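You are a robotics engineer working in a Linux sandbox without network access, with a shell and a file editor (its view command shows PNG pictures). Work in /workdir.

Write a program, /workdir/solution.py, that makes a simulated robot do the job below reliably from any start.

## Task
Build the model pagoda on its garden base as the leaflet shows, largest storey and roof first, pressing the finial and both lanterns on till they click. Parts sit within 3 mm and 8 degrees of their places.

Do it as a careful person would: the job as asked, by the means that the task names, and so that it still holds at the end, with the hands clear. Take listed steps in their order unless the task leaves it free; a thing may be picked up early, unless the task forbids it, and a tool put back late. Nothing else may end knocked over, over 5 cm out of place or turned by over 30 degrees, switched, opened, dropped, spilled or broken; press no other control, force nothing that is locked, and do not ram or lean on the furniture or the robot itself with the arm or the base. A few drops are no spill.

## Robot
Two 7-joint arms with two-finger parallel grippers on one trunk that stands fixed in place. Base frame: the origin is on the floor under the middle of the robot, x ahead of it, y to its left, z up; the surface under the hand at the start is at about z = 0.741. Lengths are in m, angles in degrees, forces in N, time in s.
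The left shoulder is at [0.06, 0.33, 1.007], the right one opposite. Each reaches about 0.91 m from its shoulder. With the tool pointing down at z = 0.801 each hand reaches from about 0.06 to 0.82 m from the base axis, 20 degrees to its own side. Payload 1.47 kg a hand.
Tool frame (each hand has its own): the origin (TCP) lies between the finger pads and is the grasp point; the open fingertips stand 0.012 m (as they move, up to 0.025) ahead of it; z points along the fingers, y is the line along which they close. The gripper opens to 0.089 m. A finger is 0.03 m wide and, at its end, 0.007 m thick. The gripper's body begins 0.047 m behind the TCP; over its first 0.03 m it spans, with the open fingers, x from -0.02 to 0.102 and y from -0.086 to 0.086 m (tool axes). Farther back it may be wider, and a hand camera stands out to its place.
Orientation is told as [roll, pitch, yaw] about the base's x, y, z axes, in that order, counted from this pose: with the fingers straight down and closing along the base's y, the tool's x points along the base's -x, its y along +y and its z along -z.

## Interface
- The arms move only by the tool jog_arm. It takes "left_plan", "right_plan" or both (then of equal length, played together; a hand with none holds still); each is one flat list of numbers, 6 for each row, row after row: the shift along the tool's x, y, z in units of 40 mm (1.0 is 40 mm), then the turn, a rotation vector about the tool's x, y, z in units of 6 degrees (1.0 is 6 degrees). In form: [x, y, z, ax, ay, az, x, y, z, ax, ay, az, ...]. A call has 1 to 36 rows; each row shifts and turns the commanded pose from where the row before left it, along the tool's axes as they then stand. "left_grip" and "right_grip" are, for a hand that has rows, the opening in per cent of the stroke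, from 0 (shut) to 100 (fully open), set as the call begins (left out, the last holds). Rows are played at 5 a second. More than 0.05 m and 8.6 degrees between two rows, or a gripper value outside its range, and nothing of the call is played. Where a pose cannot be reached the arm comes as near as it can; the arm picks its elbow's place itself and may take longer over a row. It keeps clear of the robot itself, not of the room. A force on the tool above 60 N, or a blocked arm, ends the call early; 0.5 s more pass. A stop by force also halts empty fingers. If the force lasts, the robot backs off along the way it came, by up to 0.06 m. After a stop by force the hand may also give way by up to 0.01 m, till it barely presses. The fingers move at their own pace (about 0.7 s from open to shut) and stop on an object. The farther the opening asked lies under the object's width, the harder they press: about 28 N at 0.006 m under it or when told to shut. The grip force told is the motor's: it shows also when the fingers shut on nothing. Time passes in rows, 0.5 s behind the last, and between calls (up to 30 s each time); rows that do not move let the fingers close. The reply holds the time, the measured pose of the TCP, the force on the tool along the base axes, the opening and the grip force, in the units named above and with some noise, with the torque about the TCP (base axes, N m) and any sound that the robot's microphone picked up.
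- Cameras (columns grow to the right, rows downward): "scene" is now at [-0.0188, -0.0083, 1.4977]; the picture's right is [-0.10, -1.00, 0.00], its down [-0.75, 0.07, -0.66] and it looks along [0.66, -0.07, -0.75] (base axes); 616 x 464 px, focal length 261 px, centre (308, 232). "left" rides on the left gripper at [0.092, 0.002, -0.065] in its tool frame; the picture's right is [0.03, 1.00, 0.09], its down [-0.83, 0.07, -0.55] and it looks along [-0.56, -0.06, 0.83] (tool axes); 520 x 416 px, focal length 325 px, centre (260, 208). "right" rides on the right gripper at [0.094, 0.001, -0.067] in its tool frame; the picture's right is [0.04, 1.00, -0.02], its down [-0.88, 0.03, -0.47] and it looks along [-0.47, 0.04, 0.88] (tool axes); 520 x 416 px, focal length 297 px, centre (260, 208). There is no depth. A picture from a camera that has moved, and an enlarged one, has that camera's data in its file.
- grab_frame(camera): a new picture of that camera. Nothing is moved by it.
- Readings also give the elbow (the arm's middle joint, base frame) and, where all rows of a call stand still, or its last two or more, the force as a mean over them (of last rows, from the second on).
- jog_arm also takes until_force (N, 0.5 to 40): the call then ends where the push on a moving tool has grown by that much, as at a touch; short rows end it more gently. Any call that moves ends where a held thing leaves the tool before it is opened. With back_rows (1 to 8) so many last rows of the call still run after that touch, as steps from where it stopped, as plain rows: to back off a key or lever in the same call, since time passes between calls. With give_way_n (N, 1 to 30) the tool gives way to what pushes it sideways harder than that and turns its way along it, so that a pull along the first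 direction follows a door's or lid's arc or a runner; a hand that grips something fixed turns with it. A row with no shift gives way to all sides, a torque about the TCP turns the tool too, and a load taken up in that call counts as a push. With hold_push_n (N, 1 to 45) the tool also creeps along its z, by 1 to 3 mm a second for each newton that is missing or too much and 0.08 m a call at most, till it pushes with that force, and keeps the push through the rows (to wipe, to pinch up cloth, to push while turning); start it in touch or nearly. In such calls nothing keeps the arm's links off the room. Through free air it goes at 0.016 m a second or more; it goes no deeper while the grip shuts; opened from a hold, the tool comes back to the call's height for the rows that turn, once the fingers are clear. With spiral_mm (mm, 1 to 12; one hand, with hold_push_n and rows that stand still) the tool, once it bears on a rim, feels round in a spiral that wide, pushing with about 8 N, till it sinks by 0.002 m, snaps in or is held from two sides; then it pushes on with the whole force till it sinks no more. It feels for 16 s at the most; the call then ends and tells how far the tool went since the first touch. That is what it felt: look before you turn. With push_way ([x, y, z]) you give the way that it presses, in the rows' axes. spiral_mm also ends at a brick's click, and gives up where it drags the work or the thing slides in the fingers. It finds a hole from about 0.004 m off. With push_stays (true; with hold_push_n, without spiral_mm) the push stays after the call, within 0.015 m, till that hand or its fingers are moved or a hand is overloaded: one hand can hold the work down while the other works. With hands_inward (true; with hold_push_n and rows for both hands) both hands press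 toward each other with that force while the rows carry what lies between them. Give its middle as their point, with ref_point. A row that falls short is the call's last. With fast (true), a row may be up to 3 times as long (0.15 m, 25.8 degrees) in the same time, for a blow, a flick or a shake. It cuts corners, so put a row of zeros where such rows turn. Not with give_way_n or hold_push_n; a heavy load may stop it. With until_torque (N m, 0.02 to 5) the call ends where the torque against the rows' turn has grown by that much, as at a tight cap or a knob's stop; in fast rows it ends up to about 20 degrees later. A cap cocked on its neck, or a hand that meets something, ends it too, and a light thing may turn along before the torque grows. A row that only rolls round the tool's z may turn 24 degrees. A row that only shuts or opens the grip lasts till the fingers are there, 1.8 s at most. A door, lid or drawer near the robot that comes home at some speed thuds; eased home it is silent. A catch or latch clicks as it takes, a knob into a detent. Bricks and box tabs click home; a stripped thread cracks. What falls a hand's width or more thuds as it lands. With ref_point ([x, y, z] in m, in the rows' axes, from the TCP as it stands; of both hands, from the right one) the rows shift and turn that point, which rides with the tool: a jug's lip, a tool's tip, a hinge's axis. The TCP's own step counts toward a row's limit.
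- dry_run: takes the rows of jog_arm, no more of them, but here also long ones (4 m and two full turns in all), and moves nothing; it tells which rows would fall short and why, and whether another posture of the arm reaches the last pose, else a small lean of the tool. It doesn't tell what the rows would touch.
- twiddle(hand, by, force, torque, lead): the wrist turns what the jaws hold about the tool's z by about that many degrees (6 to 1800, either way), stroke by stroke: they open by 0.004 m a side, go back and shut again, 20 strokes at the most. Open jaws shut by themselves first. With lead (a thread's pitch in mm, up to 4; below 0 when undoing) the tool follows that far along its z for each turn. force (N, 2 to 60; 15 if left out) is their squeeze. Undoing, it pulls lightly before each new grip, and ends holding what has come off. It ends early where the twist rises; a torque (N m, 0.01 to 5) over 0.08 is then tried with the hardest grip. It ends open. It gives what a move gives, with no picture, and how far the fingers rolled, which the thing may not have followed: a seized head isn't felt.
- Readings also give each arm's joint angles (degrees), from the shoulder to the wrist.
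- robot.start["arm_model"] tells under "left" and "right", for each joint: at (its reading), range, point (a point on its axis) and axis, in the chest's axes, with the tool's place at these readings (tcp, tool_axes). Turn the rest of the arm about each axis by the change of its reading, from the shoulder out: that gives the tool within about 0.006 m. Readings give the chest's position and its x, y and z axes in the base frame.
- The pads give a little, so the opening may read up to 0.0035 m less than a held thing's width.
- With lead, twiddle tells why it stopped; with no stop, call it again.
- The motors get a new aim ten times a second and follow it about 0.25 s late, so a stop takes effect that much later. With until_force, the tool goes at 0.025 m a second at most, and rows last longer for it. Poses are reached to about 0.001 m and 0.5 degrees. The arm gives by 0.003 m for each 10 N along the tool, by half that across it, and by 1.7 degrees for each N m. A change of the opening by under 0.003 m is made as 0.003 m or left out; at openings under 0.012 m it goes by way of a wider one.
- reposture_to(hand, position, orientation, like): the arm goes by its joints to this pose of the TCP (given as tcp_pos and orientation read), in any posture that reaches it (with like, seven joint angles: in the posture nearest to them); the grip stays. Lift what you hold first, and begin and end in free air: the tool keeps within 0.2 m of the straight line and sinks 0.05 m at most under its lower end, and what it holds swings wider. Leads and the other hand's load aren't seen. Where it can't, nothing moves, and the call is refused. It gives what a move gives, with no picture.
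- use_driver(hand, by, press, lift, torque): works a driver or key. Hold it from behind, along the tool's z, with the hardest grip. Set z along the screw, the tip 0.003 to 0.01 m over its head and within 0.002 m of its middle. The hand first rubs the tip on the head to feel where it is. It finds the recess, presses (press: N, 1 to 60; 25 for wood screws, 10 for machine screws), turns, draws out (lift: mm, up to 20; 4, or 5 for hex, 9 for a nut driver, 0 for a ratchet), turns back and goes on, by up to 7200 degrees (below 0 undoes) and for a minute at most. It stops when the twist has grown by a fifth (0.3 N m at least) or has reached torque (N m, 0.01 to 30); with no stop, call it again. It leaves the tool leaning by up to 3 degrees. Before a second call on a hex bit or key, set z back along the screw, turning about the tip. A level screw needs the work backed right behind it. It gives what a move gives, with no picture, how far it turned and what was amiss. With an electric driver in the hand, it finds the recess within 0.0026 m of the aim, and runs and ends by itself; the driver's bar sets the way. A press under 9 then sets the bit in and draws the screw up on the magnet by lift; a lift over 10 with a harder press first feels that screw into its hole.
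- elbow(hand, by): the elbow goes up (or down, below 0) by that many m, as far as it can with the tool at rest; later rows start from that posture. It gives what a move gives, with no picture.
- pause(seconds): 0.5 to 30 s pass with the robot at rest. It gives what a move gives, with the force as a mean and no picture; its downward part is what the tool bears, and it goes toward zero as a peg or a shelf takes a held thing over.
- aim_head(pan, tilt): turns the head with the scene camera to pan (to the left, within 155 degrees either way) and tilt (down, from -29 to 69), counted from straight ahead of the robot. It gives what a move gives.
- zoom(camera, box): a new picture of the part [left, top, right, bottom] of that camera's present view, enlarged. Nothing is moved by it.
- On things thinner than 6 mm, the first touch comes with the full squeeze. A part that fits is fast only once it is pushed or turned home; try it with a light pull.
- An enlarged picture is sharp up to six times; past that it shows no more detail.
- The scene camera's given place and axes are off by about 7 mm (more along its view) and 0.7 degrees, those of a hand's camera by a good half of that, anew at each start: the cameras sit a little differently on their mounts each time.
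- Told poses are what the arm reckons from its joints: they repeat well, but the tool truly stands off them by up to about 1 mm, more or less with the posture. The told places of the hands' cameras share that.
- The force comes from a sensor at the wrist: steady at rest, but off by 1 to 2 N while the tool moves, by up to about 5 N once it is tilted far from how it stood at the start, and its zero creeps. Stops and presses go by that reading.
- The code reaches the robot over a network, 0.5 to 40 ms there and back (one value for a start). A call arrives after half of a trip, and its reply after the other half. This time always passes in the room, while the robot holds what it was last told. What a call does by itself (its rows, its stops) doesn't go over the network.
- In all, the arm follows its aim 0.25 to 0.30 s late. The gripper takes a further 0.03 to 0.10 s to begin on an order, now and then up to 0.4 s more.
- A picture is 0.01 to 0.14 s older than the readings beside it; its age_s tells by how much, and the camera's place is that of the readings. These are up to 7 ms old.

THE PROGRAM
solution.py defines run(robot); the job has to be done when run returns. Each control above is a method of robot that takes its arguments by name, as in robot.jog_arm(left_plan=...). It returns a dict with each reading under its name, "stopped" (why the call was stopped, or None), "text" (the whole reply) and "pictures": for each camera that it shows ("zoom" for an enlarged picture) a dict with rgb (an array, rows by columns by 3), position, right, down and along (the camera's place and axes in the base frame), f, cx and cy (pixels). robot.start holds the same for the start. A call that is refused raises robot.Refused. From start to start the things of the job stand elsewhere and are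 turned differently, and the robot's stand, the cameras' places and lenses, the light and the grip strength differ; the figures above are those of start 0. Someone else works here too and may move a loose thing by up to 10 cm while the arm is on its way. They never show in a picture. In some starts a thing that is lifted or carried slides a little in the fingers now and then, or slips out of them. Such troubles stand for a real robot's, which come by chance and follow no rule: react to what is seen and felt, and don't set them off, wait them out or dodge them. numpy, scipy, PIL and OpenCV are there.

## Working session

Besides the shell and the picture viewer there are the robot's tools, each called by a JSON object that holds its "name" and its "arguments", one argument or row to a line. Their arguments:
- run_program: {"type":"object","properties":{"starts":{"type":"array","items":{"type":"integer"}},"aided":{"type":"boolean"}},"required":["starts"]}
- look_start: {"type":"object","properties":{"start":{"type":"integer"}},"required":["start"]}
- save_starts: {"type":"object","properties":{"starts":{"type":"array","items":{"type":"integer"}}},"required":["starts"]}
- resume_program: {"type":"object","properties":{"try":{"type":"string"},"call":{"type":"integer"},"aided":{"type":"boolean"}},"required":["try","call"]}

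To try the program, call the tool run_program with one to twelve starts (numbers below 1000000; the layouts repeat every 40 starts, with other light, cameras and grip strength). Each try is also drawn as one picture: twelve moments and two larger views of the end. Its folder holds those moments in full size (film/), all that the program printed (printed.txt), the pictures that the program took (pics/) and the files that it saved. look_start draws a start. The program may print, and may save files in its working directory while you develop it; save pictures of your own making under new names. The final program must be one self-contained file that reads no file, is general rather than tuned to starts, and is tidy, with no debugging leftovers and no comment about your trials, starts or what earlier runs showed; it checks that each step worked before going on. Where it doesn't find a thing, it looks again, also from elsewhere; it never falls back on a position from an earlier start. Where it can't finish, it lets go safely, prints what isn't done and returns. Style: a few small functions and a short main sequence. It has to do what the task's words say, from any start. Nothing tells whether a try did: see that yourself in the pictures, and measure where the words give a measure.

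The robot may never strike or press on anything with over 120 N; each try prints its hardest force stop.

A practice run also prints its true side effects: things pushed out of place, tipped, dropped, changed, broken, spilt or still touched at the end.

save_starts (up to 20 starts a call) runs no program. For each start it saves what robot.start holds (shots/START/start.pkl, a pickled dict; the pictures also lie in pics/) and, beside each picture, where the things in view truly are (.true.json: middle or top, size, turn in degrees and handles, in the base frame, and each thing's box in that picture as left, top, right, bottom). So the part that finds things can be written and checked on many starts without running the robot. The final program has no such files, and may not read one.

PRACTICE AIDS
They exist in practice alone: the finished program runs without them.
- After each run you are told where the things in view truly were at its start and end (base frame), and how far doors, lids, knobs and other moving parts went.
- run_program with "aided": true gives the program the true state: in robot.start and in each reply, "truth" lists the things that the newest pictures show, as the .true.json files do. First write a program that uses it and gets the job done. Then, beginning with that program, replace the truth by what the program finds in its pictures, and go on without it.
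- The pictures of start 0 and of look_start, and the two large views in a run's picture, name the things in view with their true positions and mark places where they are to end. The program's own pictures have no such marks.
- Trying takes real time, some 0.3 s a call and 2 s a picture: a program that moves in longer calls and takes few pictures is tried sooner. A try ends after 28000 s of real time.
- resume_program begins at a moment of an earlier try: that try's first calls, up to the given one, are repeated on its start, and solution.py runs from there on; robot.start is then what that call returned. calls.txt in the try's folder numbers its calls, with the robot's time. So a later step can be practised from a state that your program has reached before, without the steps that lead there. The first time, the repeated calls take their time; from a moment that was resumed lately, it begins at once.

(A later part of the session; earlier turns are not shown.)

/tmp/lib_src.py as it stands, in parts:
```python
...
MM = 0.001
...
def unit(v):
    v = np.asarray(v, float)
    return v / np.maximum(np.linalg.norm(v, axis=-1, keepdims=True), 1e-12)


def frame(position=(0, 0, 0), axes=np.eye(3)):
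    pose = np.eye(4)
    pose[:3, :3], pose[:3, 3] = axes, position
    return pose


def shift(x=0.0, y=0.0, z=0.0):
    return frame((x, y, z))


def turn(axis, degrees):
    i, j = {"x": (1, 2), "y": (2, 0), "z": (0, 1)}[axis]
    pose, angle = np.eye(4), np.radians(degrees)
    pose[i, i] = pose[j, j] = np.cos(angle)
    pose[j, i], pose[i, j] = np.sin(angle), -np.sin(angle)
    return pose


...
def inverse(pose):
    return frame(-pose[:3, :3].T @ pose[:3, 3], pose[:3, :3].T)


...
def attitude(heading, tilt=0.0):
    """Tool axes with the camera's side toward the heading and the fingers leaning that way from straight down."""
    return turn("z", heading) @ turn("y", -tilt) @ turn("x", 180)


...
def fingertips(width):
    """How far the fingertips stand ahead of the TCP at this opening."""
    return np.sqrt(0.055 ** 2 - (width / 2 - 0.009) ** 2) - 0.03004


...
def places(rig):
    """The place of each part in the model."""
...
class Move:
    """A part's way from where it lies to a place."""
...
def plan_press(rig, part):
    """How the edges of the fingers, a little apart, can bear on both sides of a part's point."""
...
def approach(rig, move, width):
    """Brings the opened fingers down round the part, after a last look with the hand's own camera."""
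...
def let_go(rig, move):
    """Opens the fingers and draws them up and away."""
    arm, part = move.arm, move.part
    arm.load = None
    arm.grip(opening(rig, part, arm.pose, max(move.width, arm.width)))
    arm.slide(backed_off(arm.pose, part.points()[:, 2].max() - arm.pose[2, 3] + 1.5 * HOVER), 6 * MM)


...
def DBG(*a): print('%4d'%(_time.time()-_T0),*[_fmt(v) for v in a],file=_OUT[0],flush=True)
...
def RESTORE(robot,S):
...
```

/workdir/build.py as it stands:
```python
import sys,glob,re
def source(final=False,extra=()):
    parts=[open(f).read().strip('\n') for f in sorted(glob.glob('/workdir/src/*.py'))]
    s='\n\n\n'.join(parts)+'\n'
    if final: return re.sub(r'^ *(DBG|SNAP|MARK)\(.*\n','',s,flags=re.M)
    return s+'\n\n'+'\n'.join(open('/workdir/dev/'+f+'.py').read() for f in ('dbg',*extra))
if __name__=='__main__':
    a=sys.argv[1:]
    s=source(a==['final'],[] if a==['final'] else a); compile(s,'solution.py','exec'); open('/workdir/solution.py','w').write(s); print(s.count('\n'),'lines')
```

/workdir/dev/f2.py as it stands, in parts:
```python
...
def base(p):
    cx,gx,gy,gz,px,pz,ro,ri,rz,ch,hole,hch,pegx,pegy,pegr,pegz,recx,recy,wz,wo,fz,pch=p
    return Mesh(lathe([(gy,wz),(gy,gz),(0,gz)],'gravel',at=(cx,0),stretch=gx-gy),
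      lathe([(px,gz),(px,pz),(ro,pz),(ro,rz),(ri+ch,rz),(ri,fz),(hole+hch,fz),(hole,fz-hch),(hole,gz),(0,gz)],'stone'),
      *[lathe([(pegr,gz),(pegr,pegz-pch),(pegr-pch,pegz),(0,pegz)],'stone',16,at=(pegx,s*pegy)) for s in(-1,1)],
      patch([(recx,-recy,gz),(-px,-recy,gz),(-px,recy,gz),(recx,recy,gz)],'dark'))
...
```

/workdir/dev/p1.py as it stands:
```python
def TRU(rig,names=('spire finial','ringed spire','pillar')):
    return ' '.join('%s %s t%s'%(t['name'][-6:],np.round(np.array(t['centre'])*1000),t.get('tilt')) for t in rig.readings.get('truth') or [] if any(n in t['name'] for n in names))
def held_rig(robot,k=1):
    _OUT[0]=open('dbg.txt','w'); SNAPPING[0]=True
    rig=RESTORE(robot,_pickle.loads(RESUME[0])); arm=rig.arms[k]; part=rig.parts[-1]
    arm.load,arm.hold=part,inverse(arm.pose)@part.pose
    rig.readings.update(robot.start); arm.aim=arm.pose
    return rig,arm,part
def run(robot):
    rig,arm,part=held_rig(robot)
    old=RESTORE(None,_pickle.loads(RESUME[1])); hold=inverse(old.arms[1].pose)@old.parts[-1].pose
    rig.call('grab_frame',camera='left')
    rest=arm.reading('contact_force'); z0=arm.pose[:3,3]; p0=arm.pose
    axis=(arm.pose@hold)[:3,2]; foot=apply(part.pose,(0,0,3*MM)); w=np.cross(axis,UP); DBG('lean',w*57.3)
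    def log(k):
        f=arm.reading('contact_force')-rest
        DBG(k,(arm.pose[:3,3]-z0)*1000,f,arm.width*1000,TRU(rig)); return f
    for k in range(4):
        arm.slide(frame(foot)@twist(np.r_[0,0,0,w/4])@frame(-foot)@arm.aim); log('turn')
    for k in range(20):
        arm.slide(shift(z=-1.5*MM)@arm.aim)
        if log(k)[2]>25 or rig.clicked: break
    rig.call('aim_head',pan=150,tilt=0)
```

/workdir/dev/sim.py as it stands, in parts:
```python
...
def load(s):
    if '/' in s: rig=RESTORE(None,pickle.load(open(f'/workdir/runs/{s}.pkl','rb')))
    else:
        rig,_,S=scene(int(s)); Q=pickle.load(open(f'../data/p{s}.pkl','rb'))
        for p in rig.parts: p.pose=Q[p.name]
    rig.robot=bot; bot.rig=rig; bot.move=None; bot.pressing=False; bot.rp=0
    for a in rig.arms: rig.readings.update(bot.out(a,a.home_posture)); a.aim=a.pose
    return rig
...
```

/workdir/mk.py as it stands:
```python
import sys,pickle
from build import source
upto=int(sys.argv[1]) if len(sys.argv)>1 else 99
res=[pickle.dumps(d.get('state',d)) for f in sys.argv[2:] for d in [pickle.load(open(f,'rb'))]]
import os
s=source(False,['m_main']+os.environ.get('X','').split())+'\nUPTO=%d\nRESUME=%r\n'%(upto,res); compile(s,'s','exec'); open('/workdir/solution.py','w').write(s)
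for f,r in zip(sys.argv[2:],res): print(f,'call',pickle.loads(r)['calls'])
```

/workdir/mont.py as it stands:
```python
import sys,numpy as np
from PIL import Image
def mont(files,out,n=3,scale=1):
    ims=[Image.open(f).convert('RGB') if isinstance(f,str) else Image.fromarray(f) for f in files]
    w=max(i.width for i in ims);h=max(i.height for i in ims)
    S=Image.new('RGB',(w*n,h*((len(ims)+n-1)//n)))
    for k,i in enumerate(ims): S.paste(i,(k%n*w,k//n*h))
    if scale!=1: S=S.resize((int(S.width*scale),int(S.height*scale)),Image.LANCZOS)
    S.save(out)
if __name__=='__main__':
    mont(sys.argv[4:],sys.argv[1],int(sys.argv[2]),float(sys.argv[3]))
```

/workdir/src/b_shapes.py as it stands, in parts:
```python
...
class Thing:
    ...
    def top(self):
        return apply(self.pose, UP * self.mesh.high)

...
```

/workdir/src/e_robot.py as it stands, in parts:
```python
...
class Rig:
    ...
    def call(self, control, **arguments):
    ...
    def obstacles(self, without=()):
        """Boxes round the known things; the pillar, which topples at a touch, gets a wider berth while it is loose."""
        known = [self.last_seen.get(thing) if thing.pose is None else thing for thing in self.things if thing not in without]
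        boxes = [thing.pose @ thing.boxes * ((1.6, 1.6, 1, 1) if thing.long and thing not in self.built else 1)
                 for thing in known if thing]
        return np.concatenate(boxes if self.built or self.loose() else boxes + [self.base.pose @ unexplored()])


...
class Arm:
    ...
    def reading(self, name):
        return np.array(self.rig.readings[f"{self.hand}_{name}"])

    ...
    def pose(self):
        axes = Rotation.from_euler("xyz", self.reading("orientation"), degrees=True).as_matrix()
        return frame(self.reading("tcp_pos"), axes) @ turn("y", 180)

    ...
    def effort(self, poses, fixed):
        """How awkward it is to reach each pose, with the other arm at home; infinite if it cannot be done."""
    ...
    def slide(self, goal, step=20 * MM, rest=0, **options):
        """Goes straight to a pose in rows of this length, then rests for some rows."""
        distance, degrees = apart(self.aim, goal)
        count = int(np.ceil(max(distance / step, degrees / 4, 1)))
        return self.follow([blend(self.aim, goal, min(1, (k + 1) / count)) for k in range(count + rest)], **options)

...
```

View /workdir/pics/m.png

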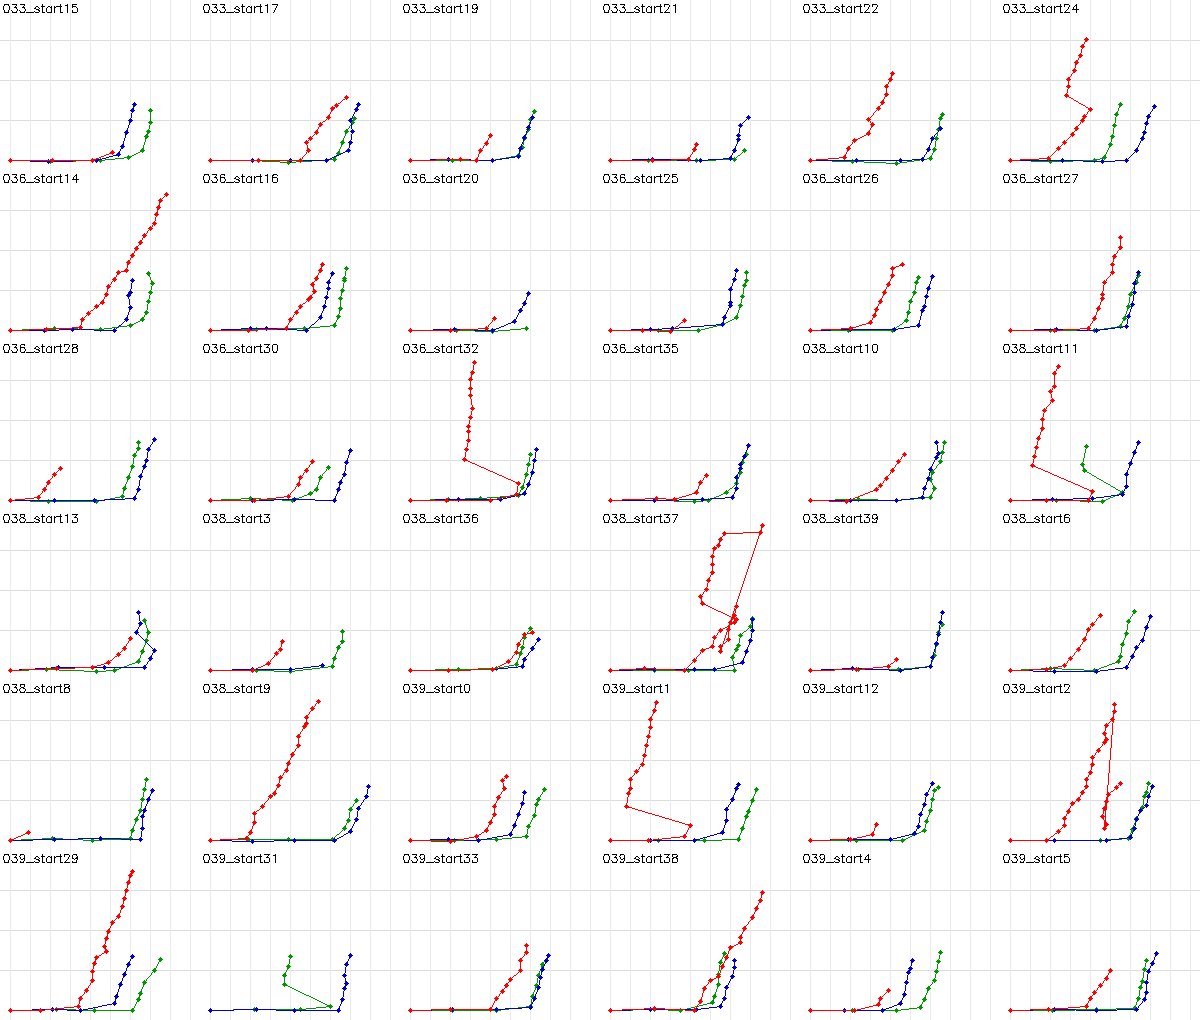

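```bash
cd /workdir && for r in 039_start2 038_start37 039_start1 039_start29 036_start14 038_start9 038_start11; do echo $r; awk '/===== 16/{p=1} p&&/press plan/{n=0} p&&/  press \[/{n++; last=$0} p&&/!!/{print n, last, substr($0,1,130)}' runs/$r/dbg.txt | cut -c1-200; done; grep -h "press plan" runs/03[3-9]*/dbg.txt | awk '{print $6,$7}' | sort | uniq -c; python3 - <<'E'
import pickle
S=pickle.load(open('/workdir/shots/2/start.pkl','rb'))
print(S['arm_model']['right'])
E
```

```text
039_start2
22 2642   press [0.00 0.20 5.20] [-0.30 0.20 33.90] 2649    !! 1123 jog_arm [] stopped in row 1 (right hand): the arm was blocked (hand on something outside); the commanded pose is n
21 2809   press [0.10 -0.10 5.30] [0.00 0.10 32.90] 2817    !! 1182 jog_arm [] stopped in row 1 (right hand): the arm was blocked (hand on something outside); the commanded pose is n
21 2991   press [-0.50 -0.40 4.30] [0.10 0.10 33.90] 2998    !! 1242 jog_arm [] stopped in row 1 (right hand): the arm was blocked; the commanded pose is now the measured one
30 3034   press [0.40 0.20 1.80] [-0.40 0.00 18.00] 3049    !! 1252 jog_arm [] stopped in row 9 (right hand): the held thing left the tool; the commanded pose is now the measured one
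21 3169   press [0.00 -0.30 5.00] [-0.10 0.10 33.20] 3176    !! 1302 jog_arm [] stopped in row 1 (right hand): the arm was blocked (hand on something outside); the commanded pose is n
21 3363   press [-0.20 -0.20 5.20] [0.10 0.10 32.50] 3370    !! 1362 jog_arm [] stopped in row 1 (right hand): the arm was blocked (hand on something outside); the commanded pose is n
038_start37
23 2671   press [0.10 0.00 7.60] [-1.00 0.10 36.20] 2679    !! 1109 jog_arm [] stopped in row 1 (left hand): the arm was blocked; the commanded pose is now the measured one
30 2712   press [0.50 0.00 6.30] [-0.60 0.20 15.80] 2729    !! 1117 jog_arm [[heard snap]] stopped in row 8 (left hand): the held thing left the tool; the commanded pose is now the m
039_start1
17 3182   press [0.20 -0.10 2.30] [-0.20 0.10 34.50] 3186    !! 1352 jog_arm [[heard snap]] None
039_start29
21 2576   press [0.00 -0.20 6.10] [0.40 0.00 34.60] 2581    !! 1208 jog_arm [[heard snap]] None
036_start14
23 2468   press [-0.20 0.30 7.80] [-0.10 -0.10 34.00] 2476    !! 1099 jog_arm [[heard snap]] stopped in row 1 (left hand): the arm was blocked; the commanded pose is now the measured o
23 2468   press [-0.20 0.30 7.80] [-0.10 -0.10 34.00] 2479    !! 1100 jog_arm [] stopped in row 2 (left hand): the held thing left the tool; the commanded pose is now the measured one
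038_start9
20 2847   press [0.50 -0.20 5.40] [0.20 0.00 34.70] 2856    !! 1126 jog_arm [[heard snap]] None
038_start11
  3173    !! 1151 jog_arm [] stopped in row 5 (right hand): the held thing left the tool; the commanded pose is now the measured one
16 3390   press [-0.20 0.50 2.40] [0.30 0.10 33.30] 3394    !! 1268 jog_arm [[heard snap]] None
     99 0 0]
     33 90 0]
{'at': [-44.47, -15.28, 5.91, 121.59, 1.58, 73.53, 140.85], 'range': [[-175.0, 175.0], [-116.0, 118.0], [-175.0, 175.0], [-3.0, 181.0], [-175.0, 175.0], [-95.0, 178.0], [-175.0, 175.0]], 'point': [[0.06, -0.33, 0.0], [0.06, -0.33, 0.0], [0.0049, -0.2759, 0.2826], [0.0446, -0.3073, 0.2964], [0.3175, -0.5272, 0.2741], [0.3175, -0.5272, 0.2741], [0.3765, -0.5754, 0.1773]], 'axis': [[0.0, 0.0, 1.0], [0.7005, 0.7137, 0.0], [-0.1881, 0.1846, 0.9646], [0.6258, 0.7795, -0.0272], [0.7433, -0.6066, -0.282], [0.6321, 0.7749, -0.0008], [0.0007, -0.0016, -1.0]], 'slides': [False, False, False, False, False, False, False], 'tcp': [0.3766, -0.5756, 0.0275], 'tool_axes': [[-1.0, 0.001, -0.0007], [0.001, 1.0, -0.0016], [0.0007, -0.0016, -1.0]]}
```

```bash
cd /workdir && cat > dev/p2.py <<'E'
from lib import *
seen=set()
for f in sorted(glob.glob('/workdir/runs/0[2-3]*/state00.pkl'))[::-1]:
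    n=int(f.split('start')[1].split('/')[0])
    if n in seen: continue
    try: rig=RESTORE(None,pickle.load(open(f,'rb'))); top=rig.base.pose@shift(z=0.2965*rig.base.mm/MM)
    except Exception as e: continue
    seen.add(n); out=[]
    fixed=rig.obstacles(rig.parts)
    for ax in 'yx':
      for lean in (0,5,10,15,20,25,30):
        tools=np.array([frame(top[:3,3])@attitude(h,0)@turn(ax,s*lean)@shift(z=-fingertips(.0065)) for h in range(0,360,15) for s in(-1,1)])
        out.append(min((a.effort(tools,fixed)+a.effort(shift(z=.03)@tools,fixed)).min() for a in rig.arms))
    print(n,top[:3,3],' '.join('%.1f'%v for v in out))
E
cd dev && python3 p2.py 2>&1 | sort -n
```

```text
0 [ 0.613 -0.093  1.044] 0.2 0.0 0.0 0.0 0.0 0.0 0.0 0.2 0.1 0.1 0.1 0.1 0.1 0.1
1 [0.617 0.023 1.031] inf 0.1 0.0 0.0 0.0 0.0 0.0 inf 0.3 0.1 0.1 0.1 0.1 0.1
2 [0.686 0.101 1.053] inf inf inf 0.1 0.0 0.0 0.0 inf inf inf 0.3 0.2 0.1 0.1
3 [0.615 0.132 1.061] 0.2 0.0 0.0 0.0 0.0 0.0 0.0 0.2 0.1 0.1 0.1 0.1 0.1 0.1
4 [ 0.685 -0.008  1.045] inf inf inf inf 0.1 0.0 0.0 inf inf inf inf 0.3 0.2 0.1
5 [0.638 0.097 1.044] inf 0.1 0.0 0.0 0.0 0.0 0.0 inf 0.3 0.1 0.1 0.1 0.1 0.1
6 [ 0.607 -0.121  1.03 ] 0.1 0.0 0.0 0.0 0.0 0.0 0.0 0.1 0.0 0.0 0.0 0.1 0.1 0.1
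7 [ 0.64  -0.038  1.039] inf inf 0.1 0.0 0.0 0.0 0.0 inf inf 0.3 0.1 0.1 0.1 0.1
8 [ 0.652 -0.046  1.05 ] inf inf 0.2 0.0 0.0 0.0 0.0 inf inf 0.4 0.2 0.1 0.1 0.1
9 [ 0.602 -0.081  1.052] 0.2 0.0 0.0 0.0 0.0 0.0 0.0 0.2 0.1 0.1 0.1 0.1 0.1 0.1
10 [ 0.691 -0.024  1.052] inf inf inf inf 0.1 0.0 0.0 inf inf inf inf 0.3 0.2 0.1
11 [ 0.587 -0.011  1.03 ] 0.2 0.0 0.0 0.0 0.0 0.0 0.0 0.2 0.1 0.1 0.1 0.1 0.1 0.1
12 [ 0.659 -0.118  1.042] inf 0.2 0.0 0.0 0.0 0.0 0.0 inf 0.4 0.2 0.1 0.1 0.1 0.1
13 [ 0.617 -0.124  1.041] 0.1 0.0 0.0 0.0 0.0 0.0 0.0 0.1 0.1 0.1 0.1 0.1 0.1 0.1
14 [ 0.677 -0.106  1.053] inf inf 0.2 0.0 0.0 0.0 0.0 inf inf 0.4 0.2 0.1 0.1 0.1
15 [ 0.609 -0.162  1.048] 0.1 0.0 0.0 0.0 0.0 0.0 0.0 0.1 0.0 0.0 0.0 0.1 0.1 0.1
16 [ 0.723 -0.118  1.046] inf inf inf 0.3 0.1 0.0 0.0 inf inf inf 0.6 0.3 0.2 0.1
17 [ 0.639 -0.106  1.042] inf 0.1 0.0 0.0 0.0 0.0 0.0 inf 0.2 0.1 0.1 0.1 0.1 0.1
18 [0.646 0.095 1.048] inf 0.2 0.0 0.0 0.0 0.0 0.0 inf 0.4 0.2 0.1 0.1 0.1 0.1
19 [ 0.674 -0.046  1.042] inf inf inf 0.1 0.0 0.0 0.0 inf inf inf 0.3 0.2 0.1 0.1
20 [ 0.579 -0.108  1.034] 0.0 0.0 0.0 0.0 0.0 0.0 0.0 0.0 0.0 0.0 0.0 0.1 0.1 0.1
21 [0.638 0.056 1.045] inf 0.4 0.1 0.0 0.0 0.0 0.0 inf 0.6 0.2 0.1 0.1 0.1 0.1
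22 [0.633 0.027 1.048] inf inf 0.1 0.0 0.0 0.0 0.0 inf inf 0.3 0.2 0.1 0.1 0.1
23 [0.688 0.039 1.051] inf inf inf 0.3 0.1 0.0 0.0 inf inf inf 0.6 0.2 0.2 0.1
24 [0.645 0.056 1.037] inf 0.4 0.1 0.0 0.0 0.0 0.0 inf 0.6 0.2 0.1 0.1 0.1 0.1
25 [ 0.664 -0.148  1.044] inf 0.2 0.0 0.0 0.0 0.0 0.0 inf 0.4 0.2 0.1 0.1 0.1 0.1
26 [ 0.713 -0.154  1.046] inf inf inf 0.1 0.0 0.0 0.0 inf inf inf 0.3 0.2 0.1 0.1
27 [0.581 0.086 1.043] 0.0 0.0 0.0 0.0 0.0 0.0 0.0 0.0 0.0 0.0 0.0 0.1 0.1 0.1
28 [ 0.636 -0.014  1.044] inf inf 0.1 0.0 0.0 0.0 0.0 inf inf 0.4 0.2 0.1 0.1 0.1
29 [0.629 0.086 1.039] 0.5 0.1 0.0 0.0 0.0 0.0 0.0 0.5 0.2 0.1 0.1 0.1 0.1 0.1
30 [0.615 0.007 1.044] inf 0.4 0.1 0.0 0.0 0.0 0.0 inf 0.6 0.2 0.1 0.1 0.1 0.1
31 [ 0.672 -0.003  1.045] inf inf inf 0.3 0.0 0.0 0.0 inf inf inf 0.6 0.2 0.2 0.1
32 [ 0.594 -0.091  1.047] 0.1 0.0 0.0 0.0 0.0 0.0 0.0 0.1 0.1 0.1 0.1 0.1 0.1 0.1
33 [0.628 0.048 1.042] inf 0.2 0.0 0.0 0.0 0.0 0.0 inf 0.4 0.2 0.1 0.1 0.1 0.1
34 [0.684 0.116 1.051] inf inf 0.2 0.0 0.0 0.0 0.0 inf inf 0.5 0.2 0.1 0.1 0.1
35 [ 0.681 -0.005  1.025] inf inf inf 0.2 0.0 0.0 0.0 inf inf inf 0.5 0.2 0.1 0.1
36 [0.678 0.    1.053] inf inf inf inf 0.1 0.0 0.0 inf inf inf inf 0.3 0.2 0.1
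37 [ 0.669 -0.059  1.049] inf inf 0.4 0.1 0.0 0.0 0.0 inf inf 0.6 0.2 0.1 0.1 0.1
38 [0.603 0.004 1.039] inf 0.2 0.0 0.0 0.0 0.0 0.0 inf 0.4 0.2 0.1 0.1 0.1 0.1
39 [ 0.591 -0.011  1.05 ] inf 0.1 0.0 0.0 0.0 0.0 0.0 inf 0.3 0.1 0.1 0.1 0.1 0.1
```

```bash
cd /workdir && python3 - <<'E'
s=open('dev/p1.py').read()
s=s[:s.index('def run')]+'''def run(robot):
    rig,arm,part=held_rig(robot)
    move=Move(0,part,arm,inverse(arm.hold),13.8*MM,places(rig)[part])
    let_go(rig,move); part.pose=frame((.6879,.1011,1.0279))
    move = plan_press(rig, part)
    arm, pushed, seen = move.arm, np.zeros(3), part.pose
    approach(rig, move, move.width)
    rest=arm.reading('contact_force'); z0=arm.pose[:3,3]
    def log(k):
        f=arm.reading('contact_force')-rest
        DBG(k,(arm.pose[:3,3]-z0)*1000,f,arm.width*1000,pushed*1000,TRU(rig,('finial',)),arm.reading('joint angles')); return f
    while not rig.clicked and (force:=log('step'))[2]<20:
        drift=z0-arm.pose[:3,3]
        step = np.r_[(drift + 0.25 * MM * force)[:2], -2 * MM]
        arm.slide(frame(step) @ arm.aim); pushed+=step
    for n in (26,32,38,45):
        if rig.clicked: break
        r=rig.call('jog_arm',right_plan=[0]*12,hold_push_n=n,push_way=(unit(pushed)@arm.aim[:3,:3]).tolist()); log(n); DBG(r['t'],r['stopped'],r['text'][:200].replace('\\n',' '))
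    rig.call('pause',seconds=1); log('after')
    rig.call('aim_head',pan=150,tilt=0)
'''
open('dev/p1.py','w').write(s)
E
X=p1 python3 mk.py 99 runs/039_start2/s093_watch_finial.pkl
```

```text
runs/039_start2/s093_watch_finial.pkl call 1078
```

{"name": "resume_program", "arguments": {
  "try": "039_start2",
  "call": 1078,
  "aided": true
}}

```text
start 2: the program ran to its end; ended at 1395 s after 37 calls; force stops 0; side effects: pg jewel is still touched; picture: runs/042_start2/film.png
truly, at the start (base frame, m): pagoda storey middle [0.591, -0.101, 0.769], turned -170.0 degrees; pagoda roof middle [0.661, 0.378, 0.759], turned 97.0 degrees; pagoda storey middle [0.6, -0.268, 0.765], turned -175.0 degrees; pagoda roof middle [0.526, 0.426, 0.759], turned 146.0 degrees; pagoda storey middle [0.601, -0.016, 0.765], turned 8.0 degrees; pagoda roof middle [0.685, 0.245, 0.759], turned -86.0 degrees; pagoda storey middle [0.619, -0.191, 0.765], turned -75.0 degrees; pagoda roof middle [0.552, 0.282, 0.759], turned 11.0 degrees; pagoda storey middle [0.678, -0.029, 0.765], turned 161.0 degrees; pagoda roof middle [0.683, 0.533, 0.759], turned 86.0 degrees; heart pillar middle [0.766, -0.291, 0.884], turned -29.0 degrees; spire block middle [0.656, -0.108, 0.755], turned -131.0 degrees; ringed spire middle [0.763, -0.23, 0.769], turned -52.0 degrees; stone stair middle [0.675, -0.167, 0.756], turned -26.0 degrees; spire finial middle [0.802, -0.368, 0.748], turned 88.0 degrees; stone lantern middle [0.77, -0.111, 0.759], turned -44.0 degrees
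truly, at the end (base frame, m): pagoda roof middle [0.687, 0.101, 0.818], turned 96.0 degrees; pagoda roof middle [0.687, 0.101, 0.856], turned 96.0 degrees; pagoda roof middle [0.687, 0.101, 0.894], turned -84.0 degrees; pagoda roof middle [0.687, 0.101, 0.933], turned 6.0 degrees; pagoda roof middle [0.688, 0.102, 0.971], turned -84.0 degrees; heart pillar middle [0.687, 0.102, 0.898], turned 14.0 degrees; spire block middle [0.688, 0.102, 0.978], turned -84.0 degrees; ringed spire middle [0.688, 0.102, 1.004], turned -26.0 degrees; stone stair middle [0.638, 0.096, 0.766], turned -84.0 degrees; spire finial middle [0.688, 0.102, 1.038], turned -104.0 degrees; garden base middle [0.665, 0.099, 0.764], turned -84.0 degrees; green craft board middle [0.645, 0.097, 0.76], turned -84.0 degrees; calculator minus button middle [0.813, 0.225, 0.757], slid to -0.0 (shut 0.0, open 0.002); shop receipt middle [0.857, 0.135, 0.742], its own corners [[0.793, 0.154, 0.741], [0.803, 0.095, 0.741], [0.921, 0.116, 0.741], [0.911, 0.175, 0.742]], 100% lying open; calculator times button middle [0.838, 0.228, 0.757], slid to -0.0 (shut 0.0, open 0.002); calculator zero button middle [0.782, 0.276, 0.757], slid to -0.0 (shut 0.0, open 0.002)
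truly, parts that move: calculator minus button slides from 0 (shut) to 2 (open) mm: -0 at the start, -0 to -0 on the way, -0 at the end; wind-up radio crank turns from 0 (shut) to 360 (open) degrees: -0 at the start, -0 to -0 on the way, -0 at the end; calculator times button slides from 0 (shut) to 2 (open) mm: -0 at the start, -0 to -0 on the way, -0 at the end; calculator zero button slides from 0 (shut) to 2 (open) mm: -0 at the start, -0 to -0 on the way, -0 at the end
```

```bash
cd /workdir; cat runs/042_start2/dbg.txt | cut -c1-260
```

```text
  14   press plan 1 [30 90 0] 0.297
  29   hover 0.345 <688.0 101.2 1028.1 y-0.0 t0.0> <676.9 95.1 1102.9 y118.4 t90.0>
  32   down [0.03 -0.10 -0.10 1.94 0.07 -0.01]
  32 step [0.00 0.00 0.00] [0.00 0.00 0.00] 5.600 [0.00 0.00 0.00] finial [ 688.  102. 1040.] t0 [37.90 38.60 -0.30 101.10 10.00 -50.10 -6.40]
  32 step [0.00 -0.10 -1.90] [-0.10 -0.10 0.00] 5.600 [0.00 0.00 -2.00] finial [ 688.  102. 1040.] t0 [37.90 38.90 -0.30 101.10 9.90 -50.40 -6.40]
  34 step [0.10 0.10 -2.90] [-0.10 0.10 1.80] 6.000 [-0.03 0.08 -4.00] finial [ 688.  102. 1040.] t0 [37.90 39.00 -0.20 101.00 9.90 -50.60 -6.30]
  36 step [0.10 0.10 -3.10] [-0.20 0.20 3.90] 6.000 [-0.15 0.00 -6.00] finial [ 688.  102. 1040.] t0 [37.90 39.20 -0.20 100.90 9.90 -50.80 -6.30]
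  39 step [0.20 0.20 -3.30] [-0.40 0.10 5.70] 6.000 [-0.30 -0.05 -8.00] finial [ 688.  102. 1039.] t0 [37.80 39.40 -0.20 100.80 9.80 -51.10 -6.20]
  43 step [-0.70 -0.50 -3.50] [-0.30 0.10 6.80] 6.400 [-0.60 -0.23 -10.00] finial [ 687.  101. 1039.] t0 [37.80 39.40 -0.20 101.00 9.70 -51.40 -6.20]
  46 step [0.40 0.40 -3.60] [-0.50 0.00 8.70] 6.400 [0.02 0.30 -12.00] finial [ 688.  102. 1039.] t0 [37.80 39.70 -0.20 100.50 9.70 -51.50 -6.20]
  50 step [-0.50 -0.60 -3.80] [-0.20 0.00 10.20] 6.400 [-0.50 -0.10 -14.00] finial [ 687.  101. 1039.] t0 [37.80 39.80 -0.20 100.70 9.60 -52.00 -6.10]
  53 step [-0.10 0.40 -3.90] [-0.30 -0.20 12.00] 6.800 [-0.05 0.50 -16.00] finial [ 688.  102. 1039.] t0 [37.80 40.10 -0.20 100.40 9.70 -52.10 -6.10]
  57 step [0.30 -0.30 -4.20] [-0.40 0.00 13.40] 6.800 [-0.03 0.05 -18.00] finial [ 688.  101. 1039.] t0 [37.70 40.20 -0.20 100.40 9.50 -52.50 -6.00]
  60 step [0.30 0.40 -4.30] [-0.40 0.00 15.20] 6.800 [-0.43 0.35 -20.00] finial [ 688.  102. 1039.] t0 [37.80 40.50 -0.20 100.10 9.60 -52.70 -6.00]
  63 step [0.00 -0.60 -4.70] [-0.10 0.00 17.20] 6.800 [-0.83 -0.05 -22.00] finial [ 688.  101. 1039.] t0 [37.70 40.60 -0.20 100.20 9.40 -53.10 -5.90]
  66 step [-0.20 0.20 -4.50] [-0.20 -0.20 18.70] 6.800 [-0.85 0.55 -24.00] finial [ 688.  102. 1039.] t0 [37.80 40.80 -0.20 100.00 9.60 -53.20 -6.00]
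  70 step [-0.10 0.20 -4.70] [-0.20 -0.10 20.10] 7.200 [-0.70 0.30 -26.00] finial [ 688.  102. 1039.] t0 [37.80 40.90 -0.20 99.90 9.50 -53.40 -5.90]
  75 26 [-0.10 0.30 -4.90] [-0.30 -0.30 23.60] 7.200 [-0.70 0.30 -26.00] finial [ 688.  102. 1039.] t0 [37.70 41.30 -0.10 99.60 9.40 -54.00 -5.80]
  75 1387.600 None t: 1387.6 left_tcp_pos: [0.36, 0.3994, 1.1066] left_orientation: [0.0, 0.0, -179.9] left_contact_force: [-0.9, 1.3, -0.2] left_mean force: [-0.89, 1.33, -0.23] left_wrist_torque: [-0.18, -0.14, 0.05] 
  79 32 [-0.90 0.10 -5.40] [-0.30 0.00 27.60] 7.200 [-0.70 0.30 -26.00] finial [ 687.  102. 1039.] t0 [37.70 41.60 -0.10 99.60 9.30 -54.80 -5.70]
  79 1388.500 None t: 1388.5 left_tcp_pos: [0.3599, 0.3994, 1.1067] left_orientation: [0.0, 0.0, -179.9] left_contact_force: [-0.8, 1.4, -0.3] left_mean force: [-0.89, 1.35, -0.27] left_wrist_torque: [-0.2, -0.12, 0.06]
  84 38 [-0.70 0.40 -5.80] [-0.30 -0.10 32.70] 7.600 [-0.70 0.30 -26.00] finial [ 688.  103. 1039.] t0 [37.70 42.30 -0.10 99.10 9.30 -55.60 -5.60]
  84 1389.500 None t: 1389.5 left_tcp_pos: [0.3598, 0.3994, 1.1067] left_orientation: [0.0, 0.0, -179.9] left_contact_force: [-0.8, 1.4, -0.3] left_mean force: [-0.91, 1.34, -0.26] left_wrist_torque: [-0.21, -0.12, 0.06
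  90    !! 1113 jog_arm [[heard snap]] stopped in row 2 (right hand): the arm was blocked (hand on something outside); the commanded pose is now the measured one
  90    ~~ 1113 jog_arm spire finial [ 1.  1. -2.] 1
  90 45 [-0.20 0.50 -7.20] [-0.50 -0.30 3.60] 8.400 [-0.70 0.30 -26.00] finial [ 689.  103. 1038.] t1 [37.60 43.30 0.00 98.40 8.90 -57.20 -5.40]
  90 1391.000 stopped in row 2 (right hand): the arm was blocked (hand on something outside); the commanded pose is now the measured one t: 1391.0 left_tcp_pos: [0.3604, 0.3995, 1.1064] left_orientation: [0.0, 0.0, -179.9] left_contact_force: [-0.9, 1.4, -0.3]
  98 after [0.20 0.30 -4.40] [-0.40 -0.10 4.90] 4.000 [-0.70 0.30 -26.00] finial [ 688.  102. 1038.] t1 [37.50 42.90 0.10 98.50 9.00 -56.80 -5.30]
```

```bash
cd /workdir && sed -n '1119,1124p;1178,1182p;1238,1242p' runs/039_start2/calls.txt; tail -7 runs/042_start2/calls.txt; awk '/===== 16/{p=1} p' runs/039_start1/dbg.txt | grep -A28 "press plan" | cut -c1-170
```

```text
1119 1394.2 s jog_arm
1120 1394.9 s jog_arm
1121 1395.7 s jog_arm
1122 1396.9 s jog_arm
1123 1397.7 s jog_arm
1124 1398.4 s jog_arm
1178 1451.6 s jog_arm
1179 1452.4 s jog_arm
1180 1453.1 s jog_arm
1181 1454.3 s jog_arm
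1182 1455.1 s jog_arm
1238 1509.3 s jog_arm
1239 1510.0 s jog_arm
1240 1510.8 s jog_arm
1241 1512.0 s jog_arm
1242 1512.8 s jog_arm
1109 1386.7 s jog_arm
1110 1387.6 s jog_arm
1111 1388.5 s jog_arm
1112 1389.5 s jog_arm
1113 1391.0 s jog_arm
1114 1392.5 s pause
1115 1395.2 s aim_head
3095   press plan 1 [30 90 0] 0.335
3103   hover 0.388 <618.2 22.9 1007.3 y34.6 t0.2> <607.5 17.0 1080.1 y-115.5 t89.8>
3107   down [0.36 0.16 0.05 -1.71 2.86 1.83]
3107   press [0.00 0.00 0.00] [0.00 0.00 0.00]
3107   press [0.30 -0.10 1.90] [-0.20 0.20 0.00]
3110   press [-1.00 -0.10 3.70] [-0.30 0.00 1.00]
3116   press [0.40 0.00 4.00] [0.00 0.10 3.70]
3125   press [0.20 -0.30 0.80] [-0.10 0.00 8.50]
3130   press [-0.30 0.20 0.90] [-0.20 -0.10 11.60]
3135   press [0.20 -0.30 1.00] [-0.20 0.10 13.00]
3140   press [-0.70 0.20 1.00] [-0.30 0.00 15.10]
3145   press [0.50 -0.50 1.30] [-0.20 0.00 17.10]
3150   press [-0.20 -0.30 1.60] [-0.10 0.30 19.00]
3154   press [0.10 0.00 1.70] [-0.30 0.30 21.20]
3160   press [0.10 0.10 1.80] [-0.20 0.20 23.60]
3164   press [-0.10 0.00 1.90] [-0.10 0.20 25.80]
3169   press [-0.30 -0.10 2.00] [-0.20 0.20 28.10]
3173   press [0.50 -0.30 2.00] [-0.20 0.30 30.20]
3178   press [-0.20 0.40 2.20] [-0.30 0.10 32.40]
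3182   press [0.20 -0.10 2.30] [-0.20 0.10 34.50]
3186    !! 1352 jog_arm [[heard snap]] None
3186    ~~ 1352 jog_arm pagoda roof [2. 0. 0.] spire block [2. 0. 0.] ringed spire [2. 0. 0.] spire finial [ 1.  1. -3.] 4
3201    ~~ 1353 jog_arm ringed spire [-2.  0.  0.] spire finial [0. 0. 2.] 2
3208    ~~ 1354 jog_arm pagoda roof [ 2. -2.  0.] pagoda roof [ 3. -2.  1.] pagoda storey [ 3. -2.  0.] pagoda roof [ 2. -2.  0.] 8
3214    ~~ 1355 jog_arm pagoda roof [-2.  1.  0.] spire block [-1.  2.  0.] spire finial [-2.  2.  0.] 3
3222   base 0.348 [-1.48 0.74 0.00 0.00 0.00 3.51]
3223   presence scene left lantern 0.230
3223   presence scene right lantern 0.432
3224   presence scene stair 0.458
```

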